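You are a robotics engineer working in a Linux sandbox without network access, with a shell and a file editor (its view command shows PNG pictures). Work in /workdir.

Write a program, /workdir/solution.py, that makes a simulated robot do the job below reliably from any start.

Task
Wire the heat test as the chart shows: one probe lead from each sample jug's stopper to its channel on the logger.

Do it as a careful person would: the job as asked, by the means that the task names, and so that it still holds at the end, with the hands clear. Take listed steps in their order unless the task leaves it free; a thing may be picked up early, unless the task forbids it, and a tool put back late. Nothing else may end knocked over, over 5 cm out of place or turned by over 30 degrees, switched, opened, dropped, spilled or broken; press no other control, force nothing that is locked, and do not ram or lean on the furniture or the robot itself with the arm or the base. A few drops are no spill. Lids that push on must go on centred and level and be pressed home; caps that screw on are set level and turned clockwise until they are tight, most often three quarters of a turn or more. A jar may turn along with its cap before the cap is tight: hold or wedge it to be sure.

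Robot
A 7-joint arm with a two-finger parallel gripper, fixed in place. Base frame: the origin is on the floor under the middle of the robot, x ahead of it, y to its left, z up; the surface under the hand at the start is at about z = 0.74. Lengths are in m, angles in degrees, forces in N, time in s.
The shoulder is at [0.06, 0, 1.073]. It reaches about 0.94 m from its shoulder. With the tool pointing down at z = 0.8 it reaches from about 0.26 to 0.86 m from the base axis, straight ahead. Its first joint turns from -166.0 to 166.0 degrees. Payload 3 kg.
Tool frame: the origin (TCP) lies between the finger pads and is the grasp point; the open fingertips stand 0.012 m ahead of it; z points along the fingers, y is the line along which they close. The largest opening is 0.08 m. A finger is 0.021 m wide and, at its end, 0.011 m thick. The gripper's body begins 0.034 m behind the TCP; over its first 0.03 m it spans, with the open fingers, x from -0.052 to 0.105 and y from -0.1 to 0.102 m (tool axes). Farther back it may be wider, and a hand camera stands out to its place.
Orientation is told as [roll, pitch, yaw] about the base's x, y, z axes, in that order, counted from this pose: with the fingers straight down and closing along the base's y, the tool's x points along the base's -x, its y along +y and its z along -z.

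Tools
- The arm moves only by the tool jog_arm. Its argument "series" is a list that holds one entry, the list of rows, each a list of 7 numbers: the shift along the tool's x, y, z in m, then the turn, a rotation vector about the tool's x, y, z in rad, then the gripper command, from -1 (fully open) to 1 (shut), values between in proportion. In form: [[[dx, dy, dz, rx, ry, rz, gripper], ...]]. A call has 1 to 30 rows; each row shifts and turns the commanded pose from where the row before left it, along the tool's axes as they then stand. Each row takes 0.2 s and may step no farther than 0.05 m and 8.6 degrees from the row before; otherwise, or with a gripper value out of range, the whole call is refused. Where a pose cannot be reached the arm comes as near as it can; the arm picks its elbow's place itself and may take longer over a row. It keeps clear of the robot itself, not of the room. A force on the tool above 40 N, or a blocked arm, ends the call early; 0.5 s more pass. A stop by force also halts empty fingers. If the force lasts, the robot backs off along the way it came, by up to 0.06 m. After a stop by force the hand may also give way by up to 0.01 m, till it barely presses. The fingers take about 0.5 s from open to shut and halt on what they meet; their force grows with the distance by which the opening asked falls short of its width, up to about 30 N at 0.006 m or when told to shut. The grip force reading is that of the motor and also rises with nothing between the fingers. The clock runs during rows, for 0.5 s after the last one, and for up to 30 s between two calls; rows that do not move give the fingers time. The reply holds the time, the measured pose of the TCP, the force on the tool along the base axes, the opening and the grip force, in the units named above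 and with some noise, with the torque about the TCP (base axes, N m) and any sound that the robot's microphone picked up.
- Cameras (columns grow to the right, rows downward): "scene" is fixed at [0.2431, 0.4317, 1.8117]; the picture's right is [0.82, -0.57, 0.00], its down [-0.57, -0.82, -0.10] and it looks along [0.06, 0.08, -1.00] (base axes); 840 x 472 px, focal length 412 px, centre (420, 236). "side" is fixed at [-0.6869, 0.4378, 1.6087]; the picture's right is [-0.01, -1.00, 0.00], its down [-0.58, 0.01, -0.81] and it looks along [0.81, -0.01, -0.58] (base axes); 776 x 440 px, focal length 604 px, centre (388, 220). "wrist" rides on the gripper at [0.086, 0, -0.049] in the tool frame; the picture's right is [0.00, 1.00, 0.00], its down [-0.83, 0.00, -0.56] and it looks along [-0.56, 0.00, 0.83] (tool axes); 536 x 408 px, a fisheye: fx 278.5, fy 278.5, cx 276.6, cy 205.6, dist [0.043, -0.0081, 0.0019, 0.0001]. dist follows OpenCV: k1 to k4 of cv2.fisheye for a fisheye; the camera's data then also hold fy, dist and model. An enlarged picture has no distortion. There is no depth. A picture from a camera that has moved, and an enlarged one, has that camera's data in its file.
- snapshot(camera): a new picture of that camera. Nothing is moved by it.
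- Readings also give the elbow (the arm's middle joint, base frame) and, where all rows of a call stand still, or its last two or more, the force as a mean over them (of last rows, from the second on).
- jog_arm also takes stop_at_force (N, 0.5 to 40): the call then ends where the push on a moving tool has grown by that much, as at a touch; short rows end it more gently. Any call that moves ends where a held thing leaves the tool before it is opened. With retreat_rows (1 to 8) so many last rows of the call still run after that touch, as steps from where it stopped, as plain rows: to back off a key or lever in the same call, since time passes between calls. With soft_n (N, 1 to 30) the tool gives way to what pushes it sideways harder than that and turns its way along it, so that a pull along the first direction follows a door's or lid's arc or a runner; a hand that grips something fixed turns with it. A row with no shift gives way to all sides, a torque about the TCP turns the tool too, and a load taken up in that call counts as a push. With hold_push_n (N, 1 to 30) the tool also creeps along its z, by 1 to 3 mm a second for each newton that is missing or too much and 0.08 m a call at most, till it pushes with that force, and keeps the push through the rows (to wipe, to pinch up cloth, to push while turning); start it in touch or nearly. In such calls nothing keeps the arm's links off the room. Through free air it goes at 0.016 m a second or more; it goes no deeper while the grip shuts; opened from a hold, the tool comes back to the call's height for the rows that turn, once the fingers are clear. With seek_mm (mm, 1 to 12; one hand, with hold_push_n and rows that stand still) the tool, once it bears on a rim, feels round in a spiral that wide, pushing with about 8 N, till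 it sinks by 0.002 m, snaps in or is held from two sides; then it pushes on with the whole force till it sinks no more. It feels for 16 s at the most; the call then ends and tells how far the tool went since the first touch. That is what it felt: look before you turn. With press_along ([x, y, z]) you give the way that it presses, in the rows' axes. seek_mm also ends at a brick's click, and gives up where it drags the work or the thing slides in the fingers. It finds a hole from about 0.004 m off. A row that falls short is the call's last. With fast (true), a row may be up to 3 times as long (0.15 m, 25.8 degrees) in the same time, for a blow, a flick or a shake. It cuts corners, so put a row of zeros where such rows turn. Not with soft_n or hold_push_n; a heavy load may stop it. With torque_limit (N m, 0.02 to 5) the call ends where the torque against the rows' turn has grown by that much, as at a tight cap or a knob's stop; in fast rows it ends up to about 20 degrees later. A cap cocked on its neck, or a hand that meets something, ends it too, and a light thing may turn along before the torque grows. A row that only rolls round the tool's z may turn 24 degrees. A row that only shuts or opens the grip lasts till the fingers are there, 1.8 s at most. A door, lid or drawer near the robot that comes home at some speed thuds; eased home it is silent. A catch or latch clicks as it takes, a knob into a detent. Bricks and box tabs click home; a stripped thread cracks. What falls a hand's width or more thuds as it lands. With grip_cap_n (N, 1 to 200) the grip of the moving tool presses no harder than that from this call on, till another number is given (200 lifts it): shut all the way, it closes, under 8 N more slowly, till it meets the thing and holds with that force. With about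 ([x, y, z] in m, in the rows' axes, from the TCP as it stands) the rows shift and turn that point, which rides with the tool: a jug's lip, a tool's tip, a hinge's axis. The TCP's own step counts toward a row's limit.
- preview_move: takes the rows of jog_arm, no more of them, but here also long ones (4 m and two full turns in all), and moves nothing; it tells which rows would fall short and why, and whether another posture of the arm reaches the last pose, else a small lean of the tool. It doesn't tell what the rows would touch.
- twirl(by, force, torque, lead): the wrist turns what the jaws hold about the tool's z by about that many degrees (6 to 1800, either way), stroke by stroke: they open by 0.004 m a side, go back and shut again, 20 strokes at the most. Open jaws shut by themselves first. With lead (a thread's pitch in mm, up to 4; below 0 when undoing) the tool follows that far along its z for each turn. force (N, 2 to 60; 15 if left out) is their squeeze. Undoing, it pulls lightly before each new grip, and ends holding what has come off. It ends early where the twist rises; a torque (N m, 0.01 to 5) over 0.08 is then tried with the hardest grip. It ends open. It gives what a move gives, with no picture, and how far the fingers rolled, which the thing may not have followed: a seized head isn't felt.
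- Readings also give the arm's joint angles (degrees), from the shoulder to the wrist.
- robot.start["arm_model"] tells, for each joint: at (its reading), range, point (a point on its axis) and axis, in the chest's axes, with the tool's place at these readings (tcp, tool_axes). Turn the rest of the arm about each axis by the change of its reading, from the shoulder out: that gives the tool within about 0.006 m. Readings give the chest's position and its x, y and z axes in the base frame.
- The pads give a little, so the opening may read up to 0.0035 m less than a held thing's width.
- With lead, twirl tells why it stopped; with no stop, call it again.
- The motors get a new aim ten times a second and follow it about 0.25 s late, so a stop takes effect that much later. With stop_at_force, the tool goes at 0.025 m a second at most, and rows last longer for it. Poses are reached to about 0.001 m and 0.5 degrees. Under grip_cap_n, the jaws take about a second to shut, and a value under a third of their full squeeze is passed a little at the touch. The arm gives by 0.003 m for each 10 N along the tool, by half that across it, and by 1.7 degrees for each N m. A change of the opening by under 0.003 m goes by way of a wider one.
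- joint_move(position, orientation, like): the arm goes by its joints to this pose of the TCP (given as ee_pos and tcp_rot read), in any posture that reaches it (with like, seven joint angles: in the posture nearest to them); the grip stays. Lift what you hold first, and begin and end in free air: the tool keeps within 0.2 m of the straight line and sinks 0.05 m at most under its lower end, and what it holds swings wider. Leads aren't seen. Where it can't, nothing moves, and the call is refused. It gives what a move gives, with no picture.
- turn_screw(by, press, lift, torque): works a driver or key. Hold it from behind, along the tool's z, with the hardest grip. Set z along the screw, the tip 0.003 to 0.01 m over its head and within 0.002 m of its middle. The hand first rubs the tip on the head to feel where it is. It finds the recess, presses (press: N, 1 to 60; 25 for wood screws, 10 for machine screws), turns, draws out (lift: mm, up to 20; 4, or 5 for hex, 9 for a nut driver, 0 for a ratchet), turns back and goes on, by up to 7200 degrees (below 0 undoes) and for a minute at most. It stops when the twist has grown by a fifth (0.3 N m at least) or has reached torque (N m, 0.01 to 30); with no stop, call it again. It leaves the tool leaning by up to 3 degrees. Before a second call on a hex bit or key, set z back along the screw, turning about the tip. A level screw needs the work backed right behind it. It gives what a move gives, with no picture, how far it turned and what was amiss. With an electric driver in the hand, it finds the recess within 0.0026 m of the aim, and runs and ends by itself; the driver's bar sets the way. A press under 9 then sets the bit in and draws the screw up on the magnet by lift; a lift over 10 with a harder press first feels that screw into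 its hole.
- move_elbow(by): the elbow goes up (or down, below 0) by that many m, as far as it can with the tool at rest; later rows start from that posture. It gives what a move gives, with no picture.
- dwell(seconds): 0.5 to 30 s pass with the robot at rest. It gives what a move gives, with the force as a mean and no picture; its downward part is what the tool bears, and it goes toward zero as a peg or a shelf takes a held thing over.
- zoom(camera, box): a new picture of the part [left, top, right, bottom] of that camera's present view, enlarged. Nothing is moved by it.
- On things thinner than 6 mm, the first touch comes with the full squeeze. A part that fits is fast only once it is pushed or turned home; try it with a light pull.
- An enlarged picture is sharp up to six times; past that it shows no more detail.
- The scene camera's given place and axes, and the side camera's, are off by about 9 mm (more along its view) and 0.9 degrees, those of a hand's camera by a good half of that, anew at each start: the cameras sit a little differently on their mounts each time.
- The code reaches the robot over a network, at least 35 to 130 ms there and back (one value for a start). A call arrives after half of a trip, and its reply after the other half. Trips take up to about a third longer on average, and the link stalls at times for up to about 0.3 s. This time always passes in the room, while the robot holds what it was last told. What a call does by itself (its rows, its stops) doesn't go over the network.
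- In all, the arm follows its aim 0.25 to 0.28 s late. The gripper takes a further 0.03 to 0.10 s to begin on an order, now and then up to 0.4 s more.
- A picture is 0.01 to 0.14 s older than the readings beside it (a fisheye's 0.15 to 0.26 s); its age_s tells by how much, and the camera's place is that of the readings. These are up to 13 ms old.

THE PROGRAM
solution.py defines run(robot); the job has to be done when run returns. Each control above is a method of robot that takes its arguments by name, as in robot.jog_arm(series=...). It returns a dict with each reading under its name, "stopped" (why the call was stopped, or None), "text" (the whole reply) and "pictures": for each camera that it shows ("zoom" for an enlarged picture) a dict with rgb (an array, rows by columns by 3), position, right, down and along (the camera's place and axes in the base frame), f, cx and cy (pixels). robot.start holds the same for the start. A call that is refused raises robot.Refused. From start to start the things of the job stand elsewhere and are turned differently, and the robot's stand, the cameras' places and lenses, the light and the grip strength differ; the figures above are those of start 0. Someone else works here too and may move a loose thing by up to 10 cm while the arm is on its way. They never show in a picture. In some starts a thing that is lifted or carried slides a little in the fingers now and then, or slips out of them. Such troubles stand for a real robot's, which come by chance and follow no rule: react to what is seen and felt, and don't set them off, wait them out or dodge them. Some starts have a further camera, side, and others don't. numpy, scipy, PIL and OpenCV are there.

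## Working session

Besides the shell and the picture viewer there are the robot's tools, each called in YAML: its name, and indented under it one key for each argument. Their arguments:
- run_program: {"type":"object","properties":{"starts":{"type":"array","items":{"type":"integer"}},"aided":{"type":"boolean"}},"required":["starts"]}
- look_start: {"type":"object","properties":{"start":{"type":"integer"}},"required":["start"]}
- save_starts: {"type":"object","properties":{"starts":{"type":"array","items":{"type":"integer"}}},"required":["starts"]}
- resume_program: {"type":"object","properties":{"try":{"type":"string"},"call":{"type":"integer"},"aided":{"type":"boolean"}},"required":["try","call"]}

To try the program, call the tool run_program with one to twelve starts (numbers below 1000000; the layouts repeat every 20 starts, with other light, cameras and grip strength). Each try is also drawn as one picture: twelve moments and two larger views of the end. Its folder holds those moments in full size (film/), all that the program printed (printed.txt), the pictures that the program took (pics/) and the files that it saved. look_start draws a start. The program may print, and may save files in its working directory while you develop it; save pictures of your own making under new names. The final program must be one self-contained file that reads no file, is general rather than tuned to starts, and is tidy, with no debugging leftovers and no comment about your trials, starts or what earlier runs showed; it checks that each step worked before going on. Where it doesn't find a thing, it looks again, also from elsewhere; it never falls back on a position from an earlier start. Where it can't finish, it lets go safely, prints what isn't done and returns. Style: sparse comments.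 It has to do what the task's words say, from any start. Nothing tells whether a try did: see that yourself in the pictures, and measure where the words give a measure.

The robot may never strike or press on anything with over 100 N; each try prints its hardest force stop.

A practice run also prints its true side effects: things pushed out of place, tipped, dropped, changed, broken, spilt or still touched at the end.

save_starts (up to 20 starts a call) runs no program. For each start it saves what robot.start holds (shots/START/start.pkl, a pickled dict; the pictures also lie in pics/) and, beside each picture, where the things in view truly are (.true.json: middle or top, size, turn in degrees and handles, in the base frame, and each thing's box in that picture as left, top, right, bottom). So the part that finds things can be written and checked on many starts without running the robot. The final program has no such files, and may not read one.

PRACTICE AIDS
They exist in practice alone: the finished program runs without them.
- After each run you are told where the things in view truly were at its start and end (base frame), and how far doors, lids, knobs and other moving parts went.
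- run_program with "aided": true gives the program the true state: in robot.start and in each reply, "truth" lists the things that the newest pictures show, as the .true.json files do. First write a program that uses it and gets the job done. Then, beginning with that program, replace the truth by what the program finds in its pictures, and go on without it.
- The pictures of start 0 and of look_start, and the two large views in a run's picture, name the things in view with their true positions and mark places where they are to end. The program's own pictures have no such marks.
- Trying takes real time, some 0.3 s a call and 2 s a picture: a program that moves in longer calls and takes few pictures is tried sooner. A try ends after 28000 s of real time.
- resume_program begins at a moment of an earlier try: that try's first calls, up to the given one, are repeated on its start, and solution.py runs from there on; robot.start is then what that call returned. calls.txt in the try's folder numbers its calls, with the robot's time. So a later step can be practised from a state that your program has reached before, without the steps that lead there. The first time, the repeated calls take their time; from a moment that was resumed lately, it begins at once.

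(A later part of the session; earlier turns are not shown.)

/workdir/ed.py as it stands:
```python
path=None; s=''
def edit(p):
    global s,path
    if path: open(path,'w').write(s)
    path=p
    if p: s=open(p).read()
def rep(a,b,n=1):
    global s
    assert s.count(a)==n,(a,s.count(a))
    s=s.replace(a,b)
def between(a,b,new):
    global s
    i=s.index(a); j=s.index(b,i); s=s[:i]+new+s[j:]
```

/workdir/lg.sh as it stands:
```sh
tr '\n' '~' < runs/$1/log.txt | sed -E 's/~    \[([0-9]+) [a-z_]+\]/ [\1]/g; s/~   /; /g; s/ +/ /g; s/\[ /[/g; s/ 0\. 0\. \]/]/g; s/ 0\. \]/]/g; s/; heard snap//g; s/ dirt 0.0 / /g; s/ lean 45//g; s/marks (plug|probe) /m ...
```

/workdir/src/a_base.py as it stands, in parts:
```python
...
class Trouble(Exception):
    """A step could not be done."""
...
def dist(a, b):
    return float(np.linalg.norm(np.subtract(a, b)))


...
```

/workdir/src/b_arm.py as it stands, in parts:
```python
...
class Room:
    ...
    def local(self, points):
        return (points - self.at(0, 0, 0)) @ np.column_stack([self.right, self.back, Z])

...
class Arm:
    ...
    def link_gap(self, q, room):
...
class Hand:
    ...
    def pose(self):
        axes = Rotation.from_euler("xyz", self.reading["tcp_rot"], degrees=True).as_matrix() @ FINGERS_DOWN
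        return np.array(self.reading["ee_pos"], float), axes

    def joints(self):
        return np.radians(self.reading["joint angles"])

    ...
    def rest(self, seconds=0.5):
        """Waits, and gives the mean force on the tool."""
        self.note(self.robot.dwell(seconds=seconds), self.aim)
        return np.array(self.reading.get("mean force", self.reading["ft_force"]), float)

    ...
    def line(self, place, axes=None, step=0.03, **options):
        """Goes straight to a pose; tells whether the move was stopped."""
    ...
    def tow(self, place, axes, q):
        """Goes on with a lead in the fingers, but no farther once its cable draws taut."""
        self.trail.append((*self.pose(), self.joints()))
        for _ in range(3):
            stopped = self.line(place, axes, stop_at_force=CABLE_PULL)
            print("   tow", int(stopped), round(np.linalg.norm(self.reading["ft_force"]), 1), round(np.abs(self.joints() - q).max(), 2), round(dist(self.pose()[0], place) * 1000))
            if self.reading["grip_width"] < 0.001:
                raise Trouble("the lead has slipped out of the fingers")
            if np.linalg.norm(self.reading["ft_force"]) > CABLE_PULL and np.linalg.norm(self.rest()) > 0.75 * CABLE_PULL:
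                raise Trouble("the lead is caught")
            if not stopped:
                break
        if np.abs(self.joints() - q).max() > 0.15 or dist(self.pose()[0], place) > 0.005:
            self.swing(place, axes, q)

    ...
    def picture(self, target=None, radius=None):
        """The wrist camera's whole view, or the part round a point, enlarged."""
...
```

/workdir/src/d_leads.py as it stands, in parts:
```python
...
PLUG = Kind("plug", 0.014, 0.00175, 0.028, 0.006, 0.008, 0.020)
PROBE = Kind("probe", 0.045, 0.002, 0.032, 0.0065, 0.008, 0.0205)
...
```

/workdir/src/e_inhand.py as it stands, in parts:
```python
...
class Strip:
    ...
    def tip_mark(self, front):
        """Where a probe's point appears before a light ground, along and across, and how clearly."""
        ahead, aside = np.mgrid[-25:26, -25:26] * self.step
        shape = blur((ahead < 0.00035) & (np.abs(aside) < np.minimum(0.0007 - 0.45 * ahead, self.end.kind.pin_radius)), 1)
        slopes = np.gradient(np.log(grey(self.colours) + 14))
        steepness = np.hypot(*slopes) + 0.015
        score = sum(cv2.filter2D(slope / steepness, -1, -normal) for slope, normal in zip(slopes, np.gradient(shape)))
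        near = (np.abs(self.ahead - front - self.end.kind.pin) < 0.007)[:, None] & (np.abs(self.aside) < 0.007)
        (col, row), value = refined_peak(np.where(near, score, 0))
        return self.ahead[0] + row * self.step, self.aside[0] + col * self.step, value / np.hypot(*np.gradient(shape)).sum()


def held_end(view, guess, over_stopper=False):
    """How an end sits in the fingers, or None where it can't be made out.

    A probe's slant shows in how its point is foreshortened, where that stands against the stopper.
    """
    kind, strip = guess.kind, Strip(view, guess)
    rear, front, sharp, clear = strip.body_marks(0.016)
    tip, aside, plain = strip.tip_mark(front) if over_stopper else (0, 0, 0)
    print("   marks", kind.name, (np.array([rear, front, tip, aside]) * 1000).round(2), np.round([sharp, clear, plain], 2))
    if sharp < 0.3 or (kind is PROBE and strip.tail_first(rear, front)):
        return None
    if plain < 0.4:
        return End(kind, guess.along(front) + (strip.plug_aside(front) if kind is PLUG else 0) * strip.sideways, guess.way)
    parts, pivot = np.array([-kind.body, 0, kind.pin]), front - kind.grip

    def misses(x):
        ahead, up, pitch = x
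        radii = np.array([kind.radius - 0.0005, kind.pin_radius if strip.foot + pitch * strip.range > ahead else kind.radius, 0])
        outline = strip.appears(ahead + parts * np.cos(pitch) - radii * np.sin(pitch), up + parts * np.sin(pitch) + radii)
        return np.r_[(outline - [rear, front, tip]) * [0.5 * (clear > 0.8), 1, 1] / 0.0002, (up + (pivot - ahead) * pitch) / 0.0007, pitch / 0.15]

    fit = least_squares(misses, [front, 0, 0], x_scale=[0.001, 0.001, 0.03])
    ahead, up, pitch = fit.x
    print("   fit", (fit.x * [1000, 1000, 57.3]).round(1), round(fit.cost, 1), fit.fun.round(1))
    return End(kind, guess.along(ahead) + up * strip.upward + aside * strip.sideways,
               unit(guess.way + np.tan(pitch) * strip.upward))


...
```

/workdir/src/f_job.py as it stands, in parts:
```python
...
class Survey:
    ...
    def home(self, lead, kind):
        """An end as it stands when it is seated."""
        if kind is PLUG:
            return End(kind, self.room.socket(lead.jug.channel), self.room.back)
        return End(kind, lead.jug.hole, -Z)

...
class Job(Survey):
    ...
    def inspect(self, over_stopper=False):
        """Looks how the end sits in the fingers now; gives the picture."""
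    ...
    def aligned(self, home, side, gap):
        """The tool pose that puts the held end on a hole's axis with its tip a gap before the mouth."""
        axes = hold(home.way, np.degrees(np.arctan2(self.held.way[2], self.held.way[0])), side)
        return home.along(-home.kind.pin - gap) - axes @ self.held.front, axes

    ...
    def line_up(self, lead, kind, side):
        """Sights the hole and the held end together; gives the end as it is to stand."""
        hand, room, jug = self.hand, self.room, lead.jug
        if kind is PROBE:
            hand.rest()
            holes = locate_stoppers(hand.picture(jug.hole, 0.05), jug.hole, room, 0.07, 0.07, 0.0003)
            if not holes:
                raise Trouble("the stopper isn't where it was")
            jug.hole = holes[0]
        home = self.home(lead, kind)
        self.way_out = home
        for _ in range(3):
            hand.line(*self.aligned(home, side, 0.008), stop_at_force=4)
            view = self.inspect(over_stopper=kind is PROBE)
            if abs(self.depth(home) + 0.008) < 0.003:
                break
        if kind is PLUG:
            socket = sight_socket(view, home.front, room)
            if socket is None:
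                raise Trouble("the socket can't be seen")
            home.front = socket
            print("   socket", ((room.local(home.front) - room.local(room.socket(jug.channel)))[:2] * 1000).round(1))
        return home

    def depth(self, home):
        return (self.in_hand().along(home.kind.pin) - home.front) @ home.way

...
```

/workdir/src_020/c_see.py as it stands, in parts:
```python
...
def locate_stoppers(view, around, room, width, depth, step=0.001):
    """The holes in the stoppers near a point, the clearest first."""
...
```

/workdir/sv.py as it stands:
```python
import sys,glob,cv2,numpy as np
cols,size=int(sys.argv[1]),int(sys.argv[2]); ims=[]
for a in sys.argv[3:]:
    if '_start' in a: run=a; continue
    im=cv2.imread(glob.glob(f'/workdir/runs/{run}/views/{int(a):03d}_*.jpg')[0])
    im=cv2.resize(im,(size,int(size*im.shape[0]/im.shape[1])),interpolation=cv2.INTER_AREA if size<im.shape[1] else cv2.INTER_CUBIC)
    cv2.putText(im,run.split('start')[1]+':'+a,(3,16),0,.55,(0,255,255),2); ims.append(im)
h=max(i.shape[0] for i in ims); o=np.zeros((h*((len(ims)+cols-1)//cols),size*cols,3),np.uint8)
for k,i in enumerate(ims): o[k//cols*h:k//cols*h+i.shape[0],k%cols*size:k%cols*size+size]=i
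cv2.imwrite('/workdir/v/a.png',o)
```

run_program:
  starts: [34,35,36,37,38,39,50,51]

```text
start 34: the program ran to its end; ended at 1243 s after 861 calls; force stops 0; side effects: none; picture: runs/021_start34/film.png
truly, at the start (base frame, m): probe lead middle [0.065, 0.631, 0.742]; temperature probe middle [0.16, 0.45, 0.746], turned -146.0 degrees; jack plug middle [0.193, 0.495, 0.746], turned 66.0 degrees; probe lead middle [0.153, 0.665, 0.742]; temperature probe middle [0.259, 0.499, 0.746], turned -155.0 degrees; jack plug middle [0.297, 0.539, 0.746], turned 155.0 degrees; probe lead middle [0.561, 0.229, 0.742]; temperature probe middle [0.366, 0.291, 0.746], turned -117.0 degrees; jack plug middle [0.404, 0.331, 0.746], turned 162.0 degrees; probe lead middle [0.538, 0.316, 0.743]; temperature probe middle [0.384, 0.43, 0.746], turned -126.0 degrees; jack plug middle [0.426, 0.465, 0.746], turned -140.0 degrees
truly, at the end (base frame, m): probe lead middle [0.234, 0.725, 0.848]; temperature probe middle [0.189, 0.848, 0.982], turned -143.0 degrees; jack plug middle [0.367, 0.579, 0.776], turned 136.0 degrees; probe lead middle [0.434, 0.475, 0.838]; temperature probe middle [0.548, 0.477, 0.982], turned -139.0 degrees; jack plug middle [0.339, 0.607, 0.776], turned 136.0 degrees; probe lead middle [0.525, 0.451, 0.847]; temperature probe middle [0.65, 0.35, 0.982], turned 52.0 degrees; jack plug middle [0.395, 0.551, 0.776], turned 135.0 degrees; probe lead middle [0.289, 0.612, 0.837]; temperature probe middle [0.291, 0.73, 0.982], turned 54.0 degrees; jack plug middle [0.423, 0.523, 0.776], turned -43.0 degrees; sample jug middle [0.304, 0.743, 0.862], turned -135.0 degrees; sample jug middle [0.561, 0.491, 0.862], turned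 -135.0 degrees
Not yet: the probe doesn't go in.
All leads are wired as the chart shows.

start 35: the program ran to its end; ended at 1110 s after 716 calls; force stops 0; side effects: none; picture: runs/021_start35/film.png
truly, at the start (base frame, m): probe lead middle [0.04, 0.469, 0.739]; temperature probe middle [0.2, 0.342, 0.746], turned -120.0 degrees; jack plug middle [0.211, 0.396, 0.746], turned -120.0 degrees; probe lead middle [0.097, 0.703, 0.742]; temperature probe middle [0.241, 0.557, 0.746], turned -130.0 degrees; jack plug middle [0.259, 0.609, 0.746], turned 83.0 degrees; probe lead middle [0.406, 0.26, 0.742]; temperature probe middle [0.303, 0.42, 0.746], turned -144.0 degrees; jack plug middle [0.354, 0.441, 0.746], turned 156.0 degrees; probe lead middle [0.524, 0.25, 0.742]; temperature probe middle [0.375, 0.344, 0.746], turned -103.0 degrees; jack plug middle [0.4, 0.393, 0.746], turned -126.0 degrees; sample jug middle [0.251, 0.769, 0.862], turned -135.0 degrees; sample jug middle [0.399, 0.666, 0.862], turned -157.0 degrees
truly, at the end (base frame, m): probe lead middle [0.278, 0.635, 0.855]; temperature probe middle [0.237, 0.756, 0.982], turned -128.0 degrees; jack plug middle [0.402, 0.473, 0.776], turned -46.0 degrees; probe lead middle [0.485, 0.447, 0.927]; temperature probe middle [0.584, 0.371, 0.982], turned -126.0 degrees; jack plug middle [0.374, 0.501, 0.776], turned 134.0 degrees; probe lead middle [0.589, 0.316, 0.857]; temperature probe middle [0.699, 0.26, 0.982], turned -143.0 degrees; jack plug middle [0.43, 0.444, 0.776], turned -45.0 degrees; probe lead middle [0.36, 0.544, 0.853]; temperature probe middle [0.382, 0.659, 0.982], turned 37.0 degrees; jack plug middle [0.459, 0.416, 0.776], turned 133.0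 degrees; sample jug middle [0.597, 0.385, 0.862], turned -135.0 degrees
All leads are wired as the chart shows.

start 36: the program ran to its end; ended at 919 s after 602 calls; force stops 0; side effects: none; picture: runs/021_start36/film.png
truly, at the start (base frame, m): probe lead middle [0.062, 0.588, 0.742]; temperature probe middle [0.182, 0.423, 0.746], turned -122.0 degrees; jack plug middle [0.209, 0.472, 0.746], turned 60.0 degrees; probe lead middle [0.122, 0.453, 0.742]; temperature probe middle [0.296, 0.345, 0.746], turned -121.0 degrees; jack plug middle [0.302, 0.399, 0.746], turned -160.0 degrees; probe lead middle [0.613, 0.132, 0.742]; temperature probe middle [0.413, 0.174, 0.746], turned -112.0 degrees; jack plug middle [0.447, 0.218, 0.746], turned -112.0 degrees; probe lead middle [0.567, 0.22, 0.743]; temperature probe middle [0.409, 0.334, 0.746], turned -129.0 degrees; jack plug middle [0.453, 0.367, 0.746], turned -140.0 degrees; sample jug middle [0.597, 0.385, 0.862], turned -135.0 degrees; sample jug middle [0.712, 0.276, 0.862], turned -137.0 degrees
truly, at the end (base frame, m): probe lead middle [0.475, 0.44, 0.874]; temperature probe middle [0.583, 0.371, 0.982], turned 36.0 degrees; jack plug middle [0.374, 0.501, 0.776], turned 140.0 degrees; probe lead middle [0.23, 0.61, 0.847]; temperature probe middle [0.223, 0.736, 0.982], turned -125.0 degrees; jack plug middle [0.402, 0.473, 0.776], turned -46.0 degrees; probe lead middle [0.581, 0.317, 0.838]; temperature probe middle [0.698, 0.263, 0.982], turned 72.0 degrees; jack plug middle [0.431, 0.445, 0.776], turned -45.0 degrees; probe lead middle [0.328, 0.509, 0.838]; temperature probe middle [0.341, 0.626, 0.982], turned 54.0 degrees; jack plug middle [0.459, 0.416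, 0.776], turned -44.0 degrees; sample jug middle [0.354, 0.639, 0.862], turned -137.0 degrees; sample jug middle [0.597, 0.385, 0.862], turned -135.0 degrees
All leads are wired as the chart shows.

start 37: the program ran to its end; ended at 925 s after 633 calls; force stops 0; side effects: none; picture: runs/021_start37/film.png
truly, at the start (base frame, m): probe lead middle [0.151, 0.515, 0.741]; temperature probe middle [0.314, 0.392, 0.746], turned -120.0 degrees; jack plug middle [0.325, 0.446, 0.746], turned -120.0 degrees; probe lead middle [0.203, 0.672, 0.742]; temperature probe middle [0.356, 0.536, 0.746], turned -126.0 degrees; jack plug middle [0.371, 0.589, 0.746], turned 86.0 degrees; probe lead middle [0.601, 0.144, 0.743]; temperature probe middle [0.435, 0.268, 0.747], turned 49.0 degrees; jack plug middle [0.488, 0.284, 0.746], turned 32.0 degrees; probe lead middle [0.614, 0.169, 0.743]; temperature probe middle [0.522, 0.351, 0.746], turned 21.0 degrees; jack plug middle [0.576, 0.353, 0.746], turned 20.0 degrees
truly, at the end (base frame, m): probe lead middle [0.361, 0.638, 0.844]; temperature probe middle [0.304, 0.752, 0.982], turned -139.0 degrees; jack plug middle [0.508, 0.508, 0.776], turned -47.0 degrees; probe lead middle [0.574, 0.406, 0.838]; temperature probe middle [0.69, 0.407, 0.982], turned -143.0 degrees; jack plug middle [0.48, 0.537, 0.776], turned -48.0 degrees; probe lead middle [0.677, 0.35, 0.849]; temperature probe middle [0.796, 0.301, 0.982], turned 54.0 degrees; jack plug middle [0.537, 0.48, 0.776], turned -43.0 degrees; probe lead middle [0.422, 0.544, 0.855]; temperature probe middle [0.445, 0.675, 0.982], turned 37.0 degrees; jack plug middle [0.565, 0.452, 0.776], turned 133.0 degrees; sample jug middle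 [0.703, 0.42, 0.862], turned -135.0 degrees
All leads are wired as the chart shows.

start 38: the program ran to its end; ended at 1222 s after 813 calls; force stops 0; side effects: none; picture: runs/021_start38/film.png
truly, at the start (base frame, m): probe lead middle [0.19, 0.606, 0.743]; temperature probe middle [0.236, 0.408, 0.746], turned 20.0 degrees; jack plug middle [0.28, 0.442, 0.746], turned 21.0 degrees; probe lead middle [0.181, 0.681, 0.743]; temperature probe middle [0.282, 0.503, 0.746], turned 30.0 degrees; jack plug middle [0.312, 0.548, 0.746], turned -144.0 degrees; probe lead middle [0.527, 0.189, 0.743]; temperature probe middle [0.351, 0.302, 0.746], turned 53.0 degrees; jack plug middle [0.406, 0.319, 0.746], turned 36.0 degrees; probe lead middle [0.507, 0.241, 0.743]; temperature probe middle [0.405, 0.415, 0.746], turned 31.0 degrees; jack plug middle [0.459, 0.423, 0.746], turned 23.0 degrees; sample jug middle [0.727, 0.367, 0.862], turned -132.0 degrees; sample jug middle [0.597, 0.455, 0.862], turned -135.0 degrees
truly, at the end (base frame, m): probe lead middle [0.262, 0.685, 0.84]; temperature probe middle [0.215, 0.808, 0.982], turned -126.0 degrees; jack plug middle [0.402, 0.544, 0.776], turned -46.0 degrees; probe lead middle [0.412, 0.529, 0.911]; temperature probe middle [0.583, 0.442, 0.982], turned -143.0 degrees; jack plug middle [0.374, 0.572, 0.776], turned -49.0 degrees; probe lead middle [0.587, 0.395, 0.842]; temperature probe middle [0.715, 0.352, 0.982], turned 40.0 degrees; jack plug middle [0.43, 0.516, 0.776], turned 123.0 degrees; probe lead middle [0.334, 0.561, 0.855]; temperature probe middle [0.329, 0.696, 0.982], turned 1.0 degrees; jack plug middle [0.459, 0.487, 0.776], turned -44.0 degrees; sample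 jug middle [0.597, 0.455, 0.862], turned -135.0 degrees; sample jug middle [0.342, 0.71, 0.862], turned -135.0 degrees
Not yet: the probe doesn't go in.
All leads are wired as the chart shows.

start 39: the program ran to its end; ended at 968 s after 648 calls; force stops 0; side effects: none; picture: runs/021_start39/film.png
truly, at the start (base frame, m): probe lead middle [0.139, 0.697, 0.742]; temperature probe middle [0.204, 0.503, 0.746], turned -156.0 degrees; jack plug middle [0.243, 0.542, 0.746], turned 56.0 degrees; probe lead middle [0.253, 0.69, 0.742]; temperature probe middle [0.329, 0.5, 0.746], turned -153.0 degrees; jack plug middle [0.366, 0.541, 0.746], turned 60.0 degrees; probe lead middle [0.578, 0.219, 0.742]; temperature probe middle [0.405, 0.328, 0.746], turned -131.0 degrees; jack plug middle [0.451, 0.357, 0.746], turned -137.0 degrees; probe lead middle [0.615, 0.379, 0.788]; temperature probe middle [0.476, 0.428, 0.746], turned -113.0 degrees; jack plug middle [0.511, 0.469, 0.746], turned -113.0 degrees; sample jug middle [0.779, 0.342, 0.862], turned -130.0 degrees
truly, at the end (base frame, m): probe lead middle [0.352, 0.7, 0.839]; temperature probe middle [0.3, 0.818, 0.982], turned -126.0 degrees; jack plug middle [0.473, 0.544, 0.776], turned 136.0 degrees; probe lead middle [0.551, 0.444, 0.842]; temperature probe middle [0.654, 0.442, 0.982], turned -128.0 degrees; jack plug middle [0.445, 0.572, 0.776], turned -48.0 degrees; probe lead middle [0.638, 0.371, 0.837]; temperature probe middle [0.767, 0.327, 0.982], turned 35.0 degrees; jack plug middle [0.501, 0.515, 0.776], turned 132.0 degrees; probe lead middle [0.442, 0.573, 0.838]; temperature probe middle [0.408, 0.698, 0.982], turned -161.0 degrees; jack plug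 middle [0.529, 0.487, 0.776], turned 133.0 degrees; sample jug middle [0.667, 0.455, 0.862], turned -135.0 degrees; sample jug middle [0.422, 0.71, 0.862], turned -141.0 degrees
Not yet: the end sits badly in the fingers.
All leads are wired as the chart shows.

start 50: the program ran to its end; ended at 898 s after 600 calls; force stops 0; side effects: none; picture: runs/021_start50/film.png
truly, at the start (base frame, m): probe lead middle [0.109, 0.596, 0.743]; temperature probe middle [0.23, 0.436, 0.746], turned 45.0 degrees; jack plug middle [0.26, 0.48, 0.746], turned 45.0 degrees; probe lead middle [0.117, 0.643, 0.743]; temperature probe middle [0.281, 0.522, 0.746], turned 57.0 degrees; jack plug middle [0.292, 0.574, 0.746], turned 88.0 degrees; probe lead middle [0.527, 0.137, 0.742]; temperature probe middle [0.367, 0.264, 0.746], turned -138.0 degrees; jack plug middle [0.416, 0.288, 0.746], turned -143.0 degrees; probe lead middle [0.525, 0.339, 0.742]; temperature probe middle [0.346, 0.437, 0.746], turned -128.0 degrees; jack plug middle [0.391, 0.469, 0.746], turned -133.0 degrees; sample jug middle [0.342, 0.71, 0.862], turned -135.0 degrees; sample jug middle [0.229, 0.823, 0.862], turned -140.0 degrees; sample jug middle [0.597, 0.455, 0.862], turned -135.0 degrees
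truly, at the end (base frame, m): probe lead middle [0.246, 0.676, 0.839]; temperature probe middle [0.214, 0.811, 0.982], turned -141.0 degrees; jack plug middle [0.402, 0.544, 0.776], turned -48.0 degrees; probe lead middle [0.461, 0.448, 0.839]; temperature probe middle [0.583, 0.442, 0.982], turned -129.0 degrees; jack plug middle [0.374, 0.572, 0.776], turned -129.0 degrees; probe lead middle [0.577, 0.389, 0.838]; temperature probe middle [0.689, 0.336, 0.982], turned 53.0 degrees; jack plug middle [0.431, 0.515, 0.776], turned 132.0 degrees; probe lead middle [0.333, 0.578, 0.839]; temperature probe middle [0.329, 0.696, 0.982], turned 36.0 degrees; jack plug middle [0.459, 0.487, 0.776], turned -44.0 degrees; sample jug middle [0.597, 0.455, 0.862], turned -135.0 degrees; sample jug middle [0.342, 0.71, 0.862], turned -135.0 degrees
All leads are wired as the chart shows.

start 51: the program ran to its end; ended at 899 s after 622 calls; force stops 0; side effects: none; picture: runs/021_start51/film.png
truly, at the start (base frame, m): probe lead middle [0.036, 0.449, 0.719]; temperature probe middle [0.211, 0.354, 0.746], turned -107.0 degrees; jack plug middle [0.21, 0.409, 0.746], turned -107.0 degrees; probe lead middle [0.177, 0.593, 0.742]; temperature probe middle [0.284, 0.456, 0.746], turned -172.0 degrees; jack plug middle [0.331, 0.484, 0.746], turned 130.0 degrees; probe lead middle [0.58, 0.07, 0.742]; temperature probe middle [0.405, 0.177, 0.746], turned -134.0 degrees; jack plug middle [0.451, 0.206, 0.746], turned -140.0 degrees; probe lead middle [0.533, 0.209, 0.742]; temperature probe middle [0.36, 0.296, 0.746], turned -113.0 degrees; jack plug middle [0.393, 0.34, 0.746], turned -132.0 degrees; sample jug middle [0.632, 0.349, 0.862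], turned -135.0 degrees; sample jug middle [0.728, 0.215, 0.862], turned -141.0 degrees
truly, at the end (base frame, m): probe lead middle [0.265, 0.574, 0.857]; temperature probe middle [0.258, 0.697, 0.982], turned -100.0 degrees; jack plug middle [0.438, 0.438, 0.776], turned -46.0 degrees; probe lead middle [0.476, 0.344, 0.865]; temperature probe middle [0.619, 0.336, 0.982], turned -140.0 degrees; jack plug middle [0.409, 0.466, 0.776], turned -47.0 degrees; probe lead middle [0.615, 0.273, 0.838]; temperature probe middle [0.714, 0.203, 0.982], turned 49.0 degrees; jack plug middle [0.466, 0.409, 0.776], turned -18.0 degrees; probe lead middle [0.358, 0.479, 0.846]; temperature probe middle [0.369, 0.591, 0.982], turned 35.0 degrees; jack plug middle [0.494, 0.381, 0.776], turned 132.0 degrees; sample jug middle [0.632, 0.349, 0.862], turned -135.0 degrees; sample jug middle [0.382, 0.604, 0.862], turned -135.0 degrees
All leads are wired as the chart shows.
```

```bash
cd /workdir; cat runs/021_*/log.txt | grep "^   tow" | awk '{n++; s+=$2; if($3>2)f2++; if($3>mf)mf=$3; if($4>0.15)d++; if($4>md)md=$4; if($5>5)p++} END{print n" tows; stopped",s,"force>2:",f2,"max",mf,"drift>.15:",d,"max",md,"short",p}'; cat runs/021_*/log.txt | grep "^   tow" | awk '$2>0||$3>2||$4>0.3||$5>5' | tr '\n' ';'; sed -i 's/^tr /grep -v "^   tow" runs\/$1\/log.txt | tr /; s/ < runs\/$1\/log.txt//' lg.sh; cat > lg2.sh <<'E'
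sh lg.sh $1 | sed -E 's/(closed [0-9.]+) \[[^]]*\]/\1/; s/down \[[-0-9. ]* ([-0-9.]+) *\]/down \1/; s/; seat .*//; s/(fit \[[^]]*\]) [^;]*;/\1;/g; s/(push [0-9] [0-9.]+) \[[^]]*\]/\1/g; s/; ease \[[^]]*\]//g; s/peck //g'
E
echo; for s in 34 38 39; do sh lg2.sh 021_start$s | grep -B1 -A3 "Not yet" | cut -c1-700; echo; done; grep -c COVERED runs/021_*/log.txt | tr '\n' ' '; grep -c REVERSED runs/021_*/log.txt | tr '\n' ' '
```

```text
551 tows; stopped 3 force>2: 4 max 3.9 drift>.15: 164 max 0.44 short 4
   tow 1 0.3 0.06 11;   tow 1 3.9 0.06 11;   tow 1 3.3 0.06 10;   tow 0 1.1 0.33 0;   tow 0 1.0 0.44 1;   tow 0 0.8 0.34 3;   tow 0 2.3 0.08 3;   tow 0 0.9 0.31 0;   tow 0 2.1 0.25 0;   tow 0 0.2 0.31 2;   tow 0 0.1 0.07 6;
# 504.1 probe 2 [-0.094 -0.245] -100 0.79 cost -0.2 [38]; refit 0.87 ; skew 10; pinch firm open 0.027; down 0.6; closed 0.0117 [39]; m[-35.16 -1.09] [40] [41]; m[-32.06 1.03 51.43 3.91] [1.33 1.83 0.39]; 0 0 T -1.1; -1 0 T -0.8; 1 0 T -1.0; -2 0 T -1.0; 2 0 T 0.4 [42] [43]; m[-33.12 -0.25 42.62 1.59] [1.39 1.8 0.49]; fit [-0.3 -2.2 -3. ]; 0 0 T -0.9; -1 0 T -0.9; 1 0 T -0.8; -2 0 T -0.8; 2 0 T -0.8; 0 1 T -0.6; 0 -1 T -0.6; -3 0 T -0.7; 3 0 T -0.4
Not yet: the probe doesn't go in.; recover 0.0117 [-0.334 0.042 0.368] [44] [45]
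# 741.2 probe 3 [0.199 -0.222] -175 0.7 cost 1.7 [46]; refit 0.83 ; skew 45; pinch firm open 0.047; down 0.6; closed 0.0115 [47]; m[-26.51 7.66] [48] [49]; m[-34.05 0.07 44.6 1.1 ] [1.69 2.35 0.77]; fit [-0.4 -0.1 -0. ]; 0 0 F 6.8; push 1 44.3 [50] [51]
# 831.8 probe 2 [-0.091 -0.248] -85 0.77 cost -0.1 [52]; refit 0.86 ; skew 20; pinch firm open 0.031; down 0.6; closed 0.0122 [53]; m[-32.94 2.23] [54] [55]; m[-33.7 1.44 44.5 0.78] [1.59 2.42 0.82]; fit [0.8 -0.4 -2.9]; 0 0 F 6.8; push 1 44.3 [56] [57]
# 932.0 probe 1 [-0.058 -0.138] -107 0.78 cost 0.0 [58]; refit 0.86 ; skew 20; pinch firm open 0.031; down 1.; closed 0.0116 [59]; m[-33.89 0.08] [60] [61]; m[-33.32 0.88 46.43 0.78] [1.59 2.32 0.83]; fit [0.9 0.4 0.9]; 0 0 F 6.8; push 1 44.1 [62] [63]

# 686.0 probe 4 [0.069 -0.119] 42 0.72 cost -0.3 [53]; refit 0.85 ; skew 0; pinch firm open 0.024; down 1.3; closed 0.0116 [54]; m[-34.21 -0.42] [55] [56]; m[-33.59 -0.22 43.31 0.97] [1.42 1.87 0.55]; fit [-0.2 -1.5 -2.5]; 0 0 T -0.3; -1 0 T -0.4; 1 0 T -0.2; -2 0 T -0.3; 2 0 T -0.4 [57] [58]; m[-33.52 -0.11 47.48 -0.43] [1.44 1.8 0.62]; fit [0.1 1.5 5. ]; 0 0 T -1.3; -1 0 T -1.2; 1 0 T -1.3; -2 0 T -1.3; 2 0 T -1.2; 0 1 T -1.1; 0 -1 T -1.3; -3 0 T -1.2; 3 0 T -0.9
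Not yet: the probe doesn't go in.; recover 0.0116 [-0.18 0.035 0.368] [59] [60]
# 944.5 probe 1 [-0.095 -0.101] -71 0.75 cost 4.5; drag [-0.195 -0.13 ] [-0.255 -0.233]; pinch (-120, 0.00225) open 0.022; down 1.3; closed 0.0013 [61] [62]; moved probe 1 [-0.095 -0.101] [-0.169 -0.17 ] 0.63
# 989.1 probe 4 [0.069 -0.118] 42 0.74 cost 0.0 [63]; refit 0.85 ; skew 20; pinch firm open 0.031; down 1.3; closed 0.0117 [64]; m[-34.6 -0.28] [65] [66]; m[-34.11 -0.01 45.32 0.14] [1.74 2.19 0.83]; fit [0.1 0.2 0.5]; 0 0 F 6.7; push 1 44.6 [67] [68]
# 1091.7 probe 1 [-0.168 -0.171] -40 0.72 cost -0.3 [69]; refit 0.88 ; skew 0; pinch firm open 0.024; down 2.4; closed 0.0114 [70]; m[-34.32 -0.42] [71] [72]; m[-33.37 0.63 46.02 -0.2 ] [1.66 2.35 0.84]; fit [0.7 0.2 0.7]; 0 0 F 7.4; push 1 44.3 [73]

# 394.9 plug 4 [0.063 -0.141] -84 0.73 cost 1.6 [35]; refit 0.74 ; skew 25; pinch firm open 0.028; down 1.1; closed 0.0107 [36]; m[-40.14 -5.27]
Not yet: the end sits badly in the fingers.; recover 0.0107 [0.055 -0.163 0.067] [37] [38]
# 441.2 plug 4 [0.062 -0.132] -62 0.69 cost -0.0 [39]; refit 0.78 ; skew 10; pinch firm open 0.021 dirt 0.04; down 1.6; closed 0.0107 [40]; m[-39.82 0.29] [41]; m[-40.26 -0.11]; socket [-0.4 0.5]; 0 0 T 1.7; -1 0 F 4.6; push 0 8.4; push 0 8.4; push 1 14.8 [42] [43]
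# 546.6 probe 2 [-0.201 -0.226] -98 0.74 cost -0.2 [44]; refit 0.87 ; skew 10; pinch firm open 0.027; down 1.3; closed 0.0115 [45]; m[-33.88 0.09] [46] [47]; m[-33.91 -0.23 44.59 -0.46] [1.68 2.07 0.79]; fit [-0.1 -0.5 -0.4]; 0 0 F 6.5; push 1 44.4 [48] [49]
# 629.7 probe 3 [0.104 -0.209] 96 0.78 cost -0.2 [50]; refit 0.87 ; skew 5; pinch firm open 0.026; down 1.3; closed 0.0113 [51]; m[-34.28 0.2] [52] [53]; m[-33.24 0.56 45.27 0.12] [1.58 2.04 0.83]; fit [0.7 -0.5 -0.6]; 0 0 F 6.1; push 1 44.5 [54] [55]

runs/021_start34/log.txt:0 runs/021_start35/log.txt:1 runs/021_start36/log.txt:0 runs/021_start37/log.txt:0 runs/021_start38/log.txt:0 runs/021_start39/log.txt:0 runs/021_start50/log.txt:1 runs/021_start51/log.txt:1 runs/021_start34/log.txt:0 runs/021_start35/log.txt:0 runs/021_start36/log.txt:0 runs/021_start37/log.txt:0 runs/021_start38/log.txt:0 runs/021_start39/log.txt:0 runs/021_start50/log.txt:0 runs/021_start51/log.txt:0 
```

```bash
cd /workdir; python sv.py 4 400 021_start34 40 41 43 49 021_start38 55 56 58 66 021_start39 35 36 40 41
```

```text
(no output)
```

View /workdir/v/a.png

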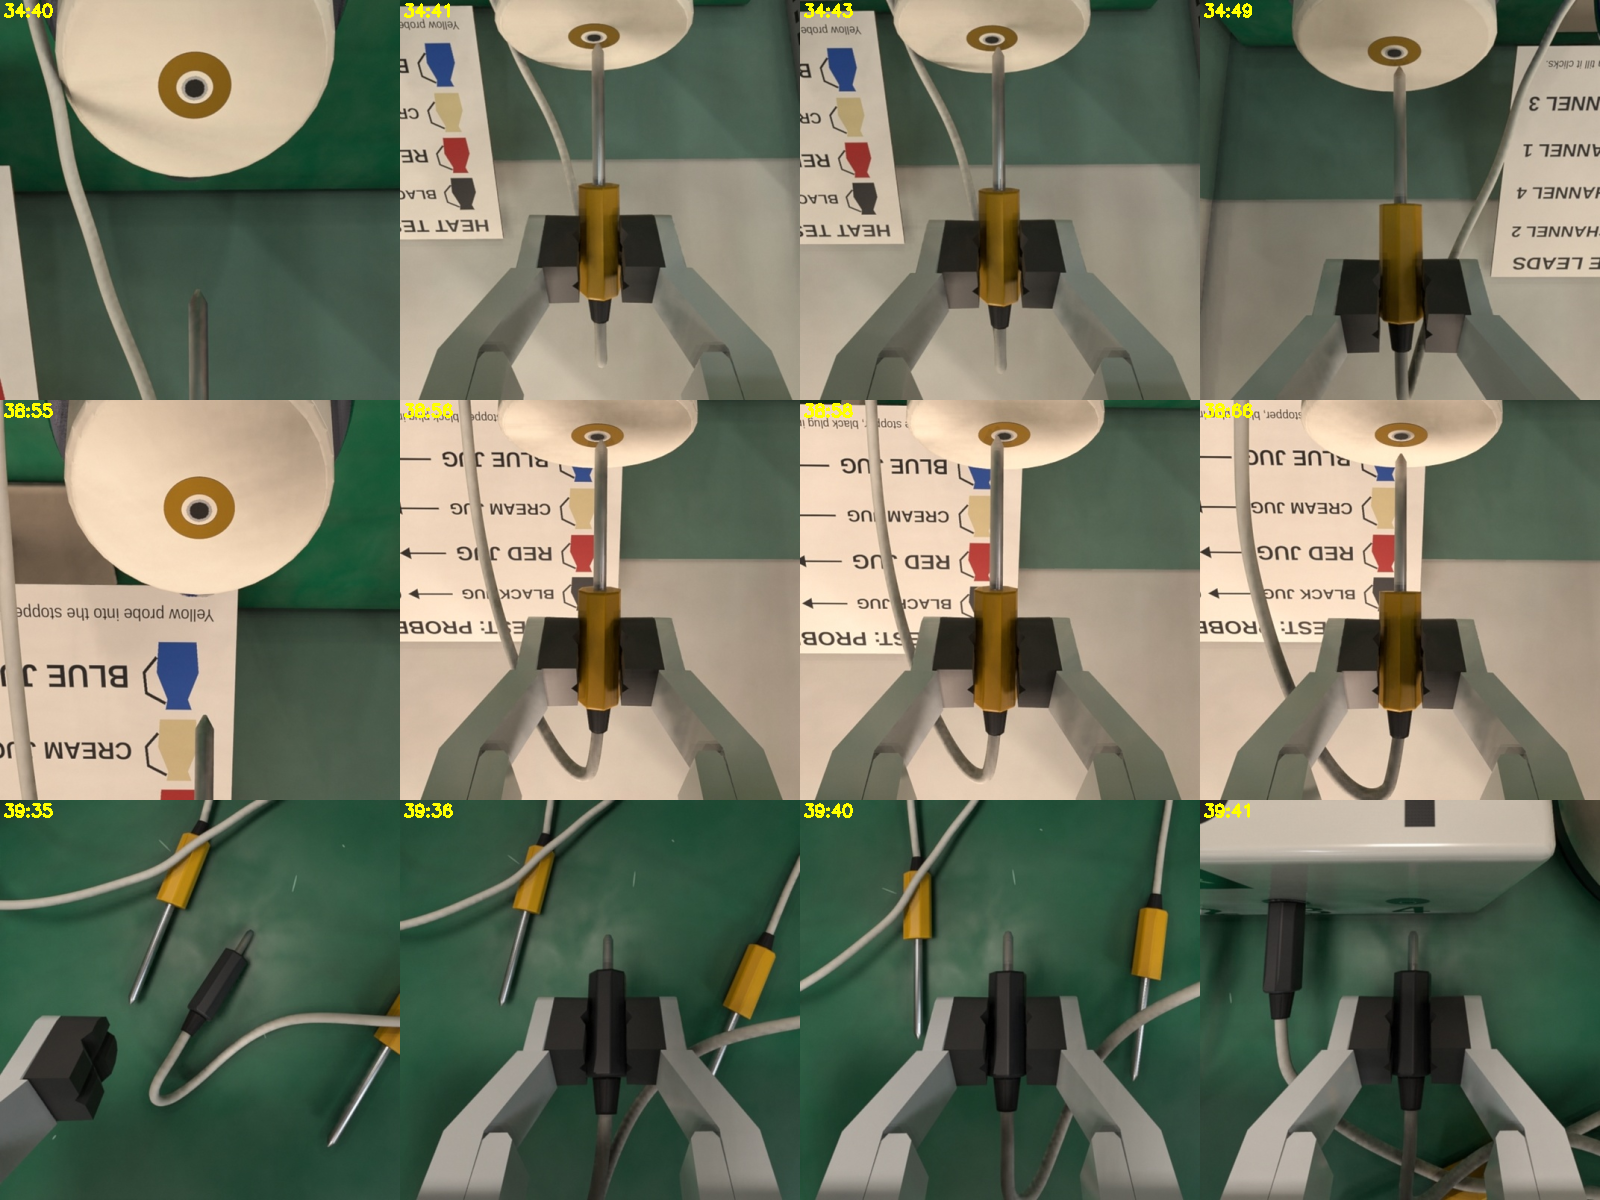

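```bash
cd /workdir; python - <<'E'
from ed import *
edit('src/f_job.py')
between("        hand, room, jug = self.hand, self.room, lead.jug\n        if kind is PROBE:","        if kind is PLUG:\n            socket",'''        hand, room, jug, aside = self.hand, self.room, lead.jug, 0.0
        if kind is PROBE:
            hand.rest()
            holes = locate_stoppers(hand.picture(jug.hole, 0.05), jug.hole, room, 0.07, 0.07, 0.0003)
            if not holes:
                raise Trouble("the stopper's hole can't be seen")
            jug.hole = holes[0]
            # Beside the ring round the hole, the point shows against plain white.
            aside = 0.017 * np.cross(side, Z) * np.sign(room.local(jug.hole)[0]) - 0.009 * side
        home = self.way_out = self.home(lead, kind)
        for _ in range(3):
            (place, axes), before = self.aligned(home, side, 0.008), self.held
            hand.line(place + aside, axes, stop_at_force=4)
            view = self.inspect(over_stopper=kind is PROBE)
            if abs(self.depth(home) + 0.008) < 0.003 and dist(self.held.way, before.way) < 0.08:
                break
''')
edit('src/e_inhand.py')
rep("near = (np.abs(self.ahead - front - self.end.kind.pin) < 0.007)","near = (np.abs(self.ahead - front - self.end.kind.pin - 0.003) < 0.009)")
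rep("if plain < 0.4:","if plain < 0.55:")
edit('src/b_arm.py')
rep("round(dist(self.pose()[0], place) * 1000))","round(dist(self.pose()[0], place) * 1000), *(round(self.arm.link_gap(a, self.room)[0] * 1000) for a in (q, self.joints())), (self.joints() - q).round(2))")
edit(None)
E
sh mk.sh
```

```text
(no output)
```

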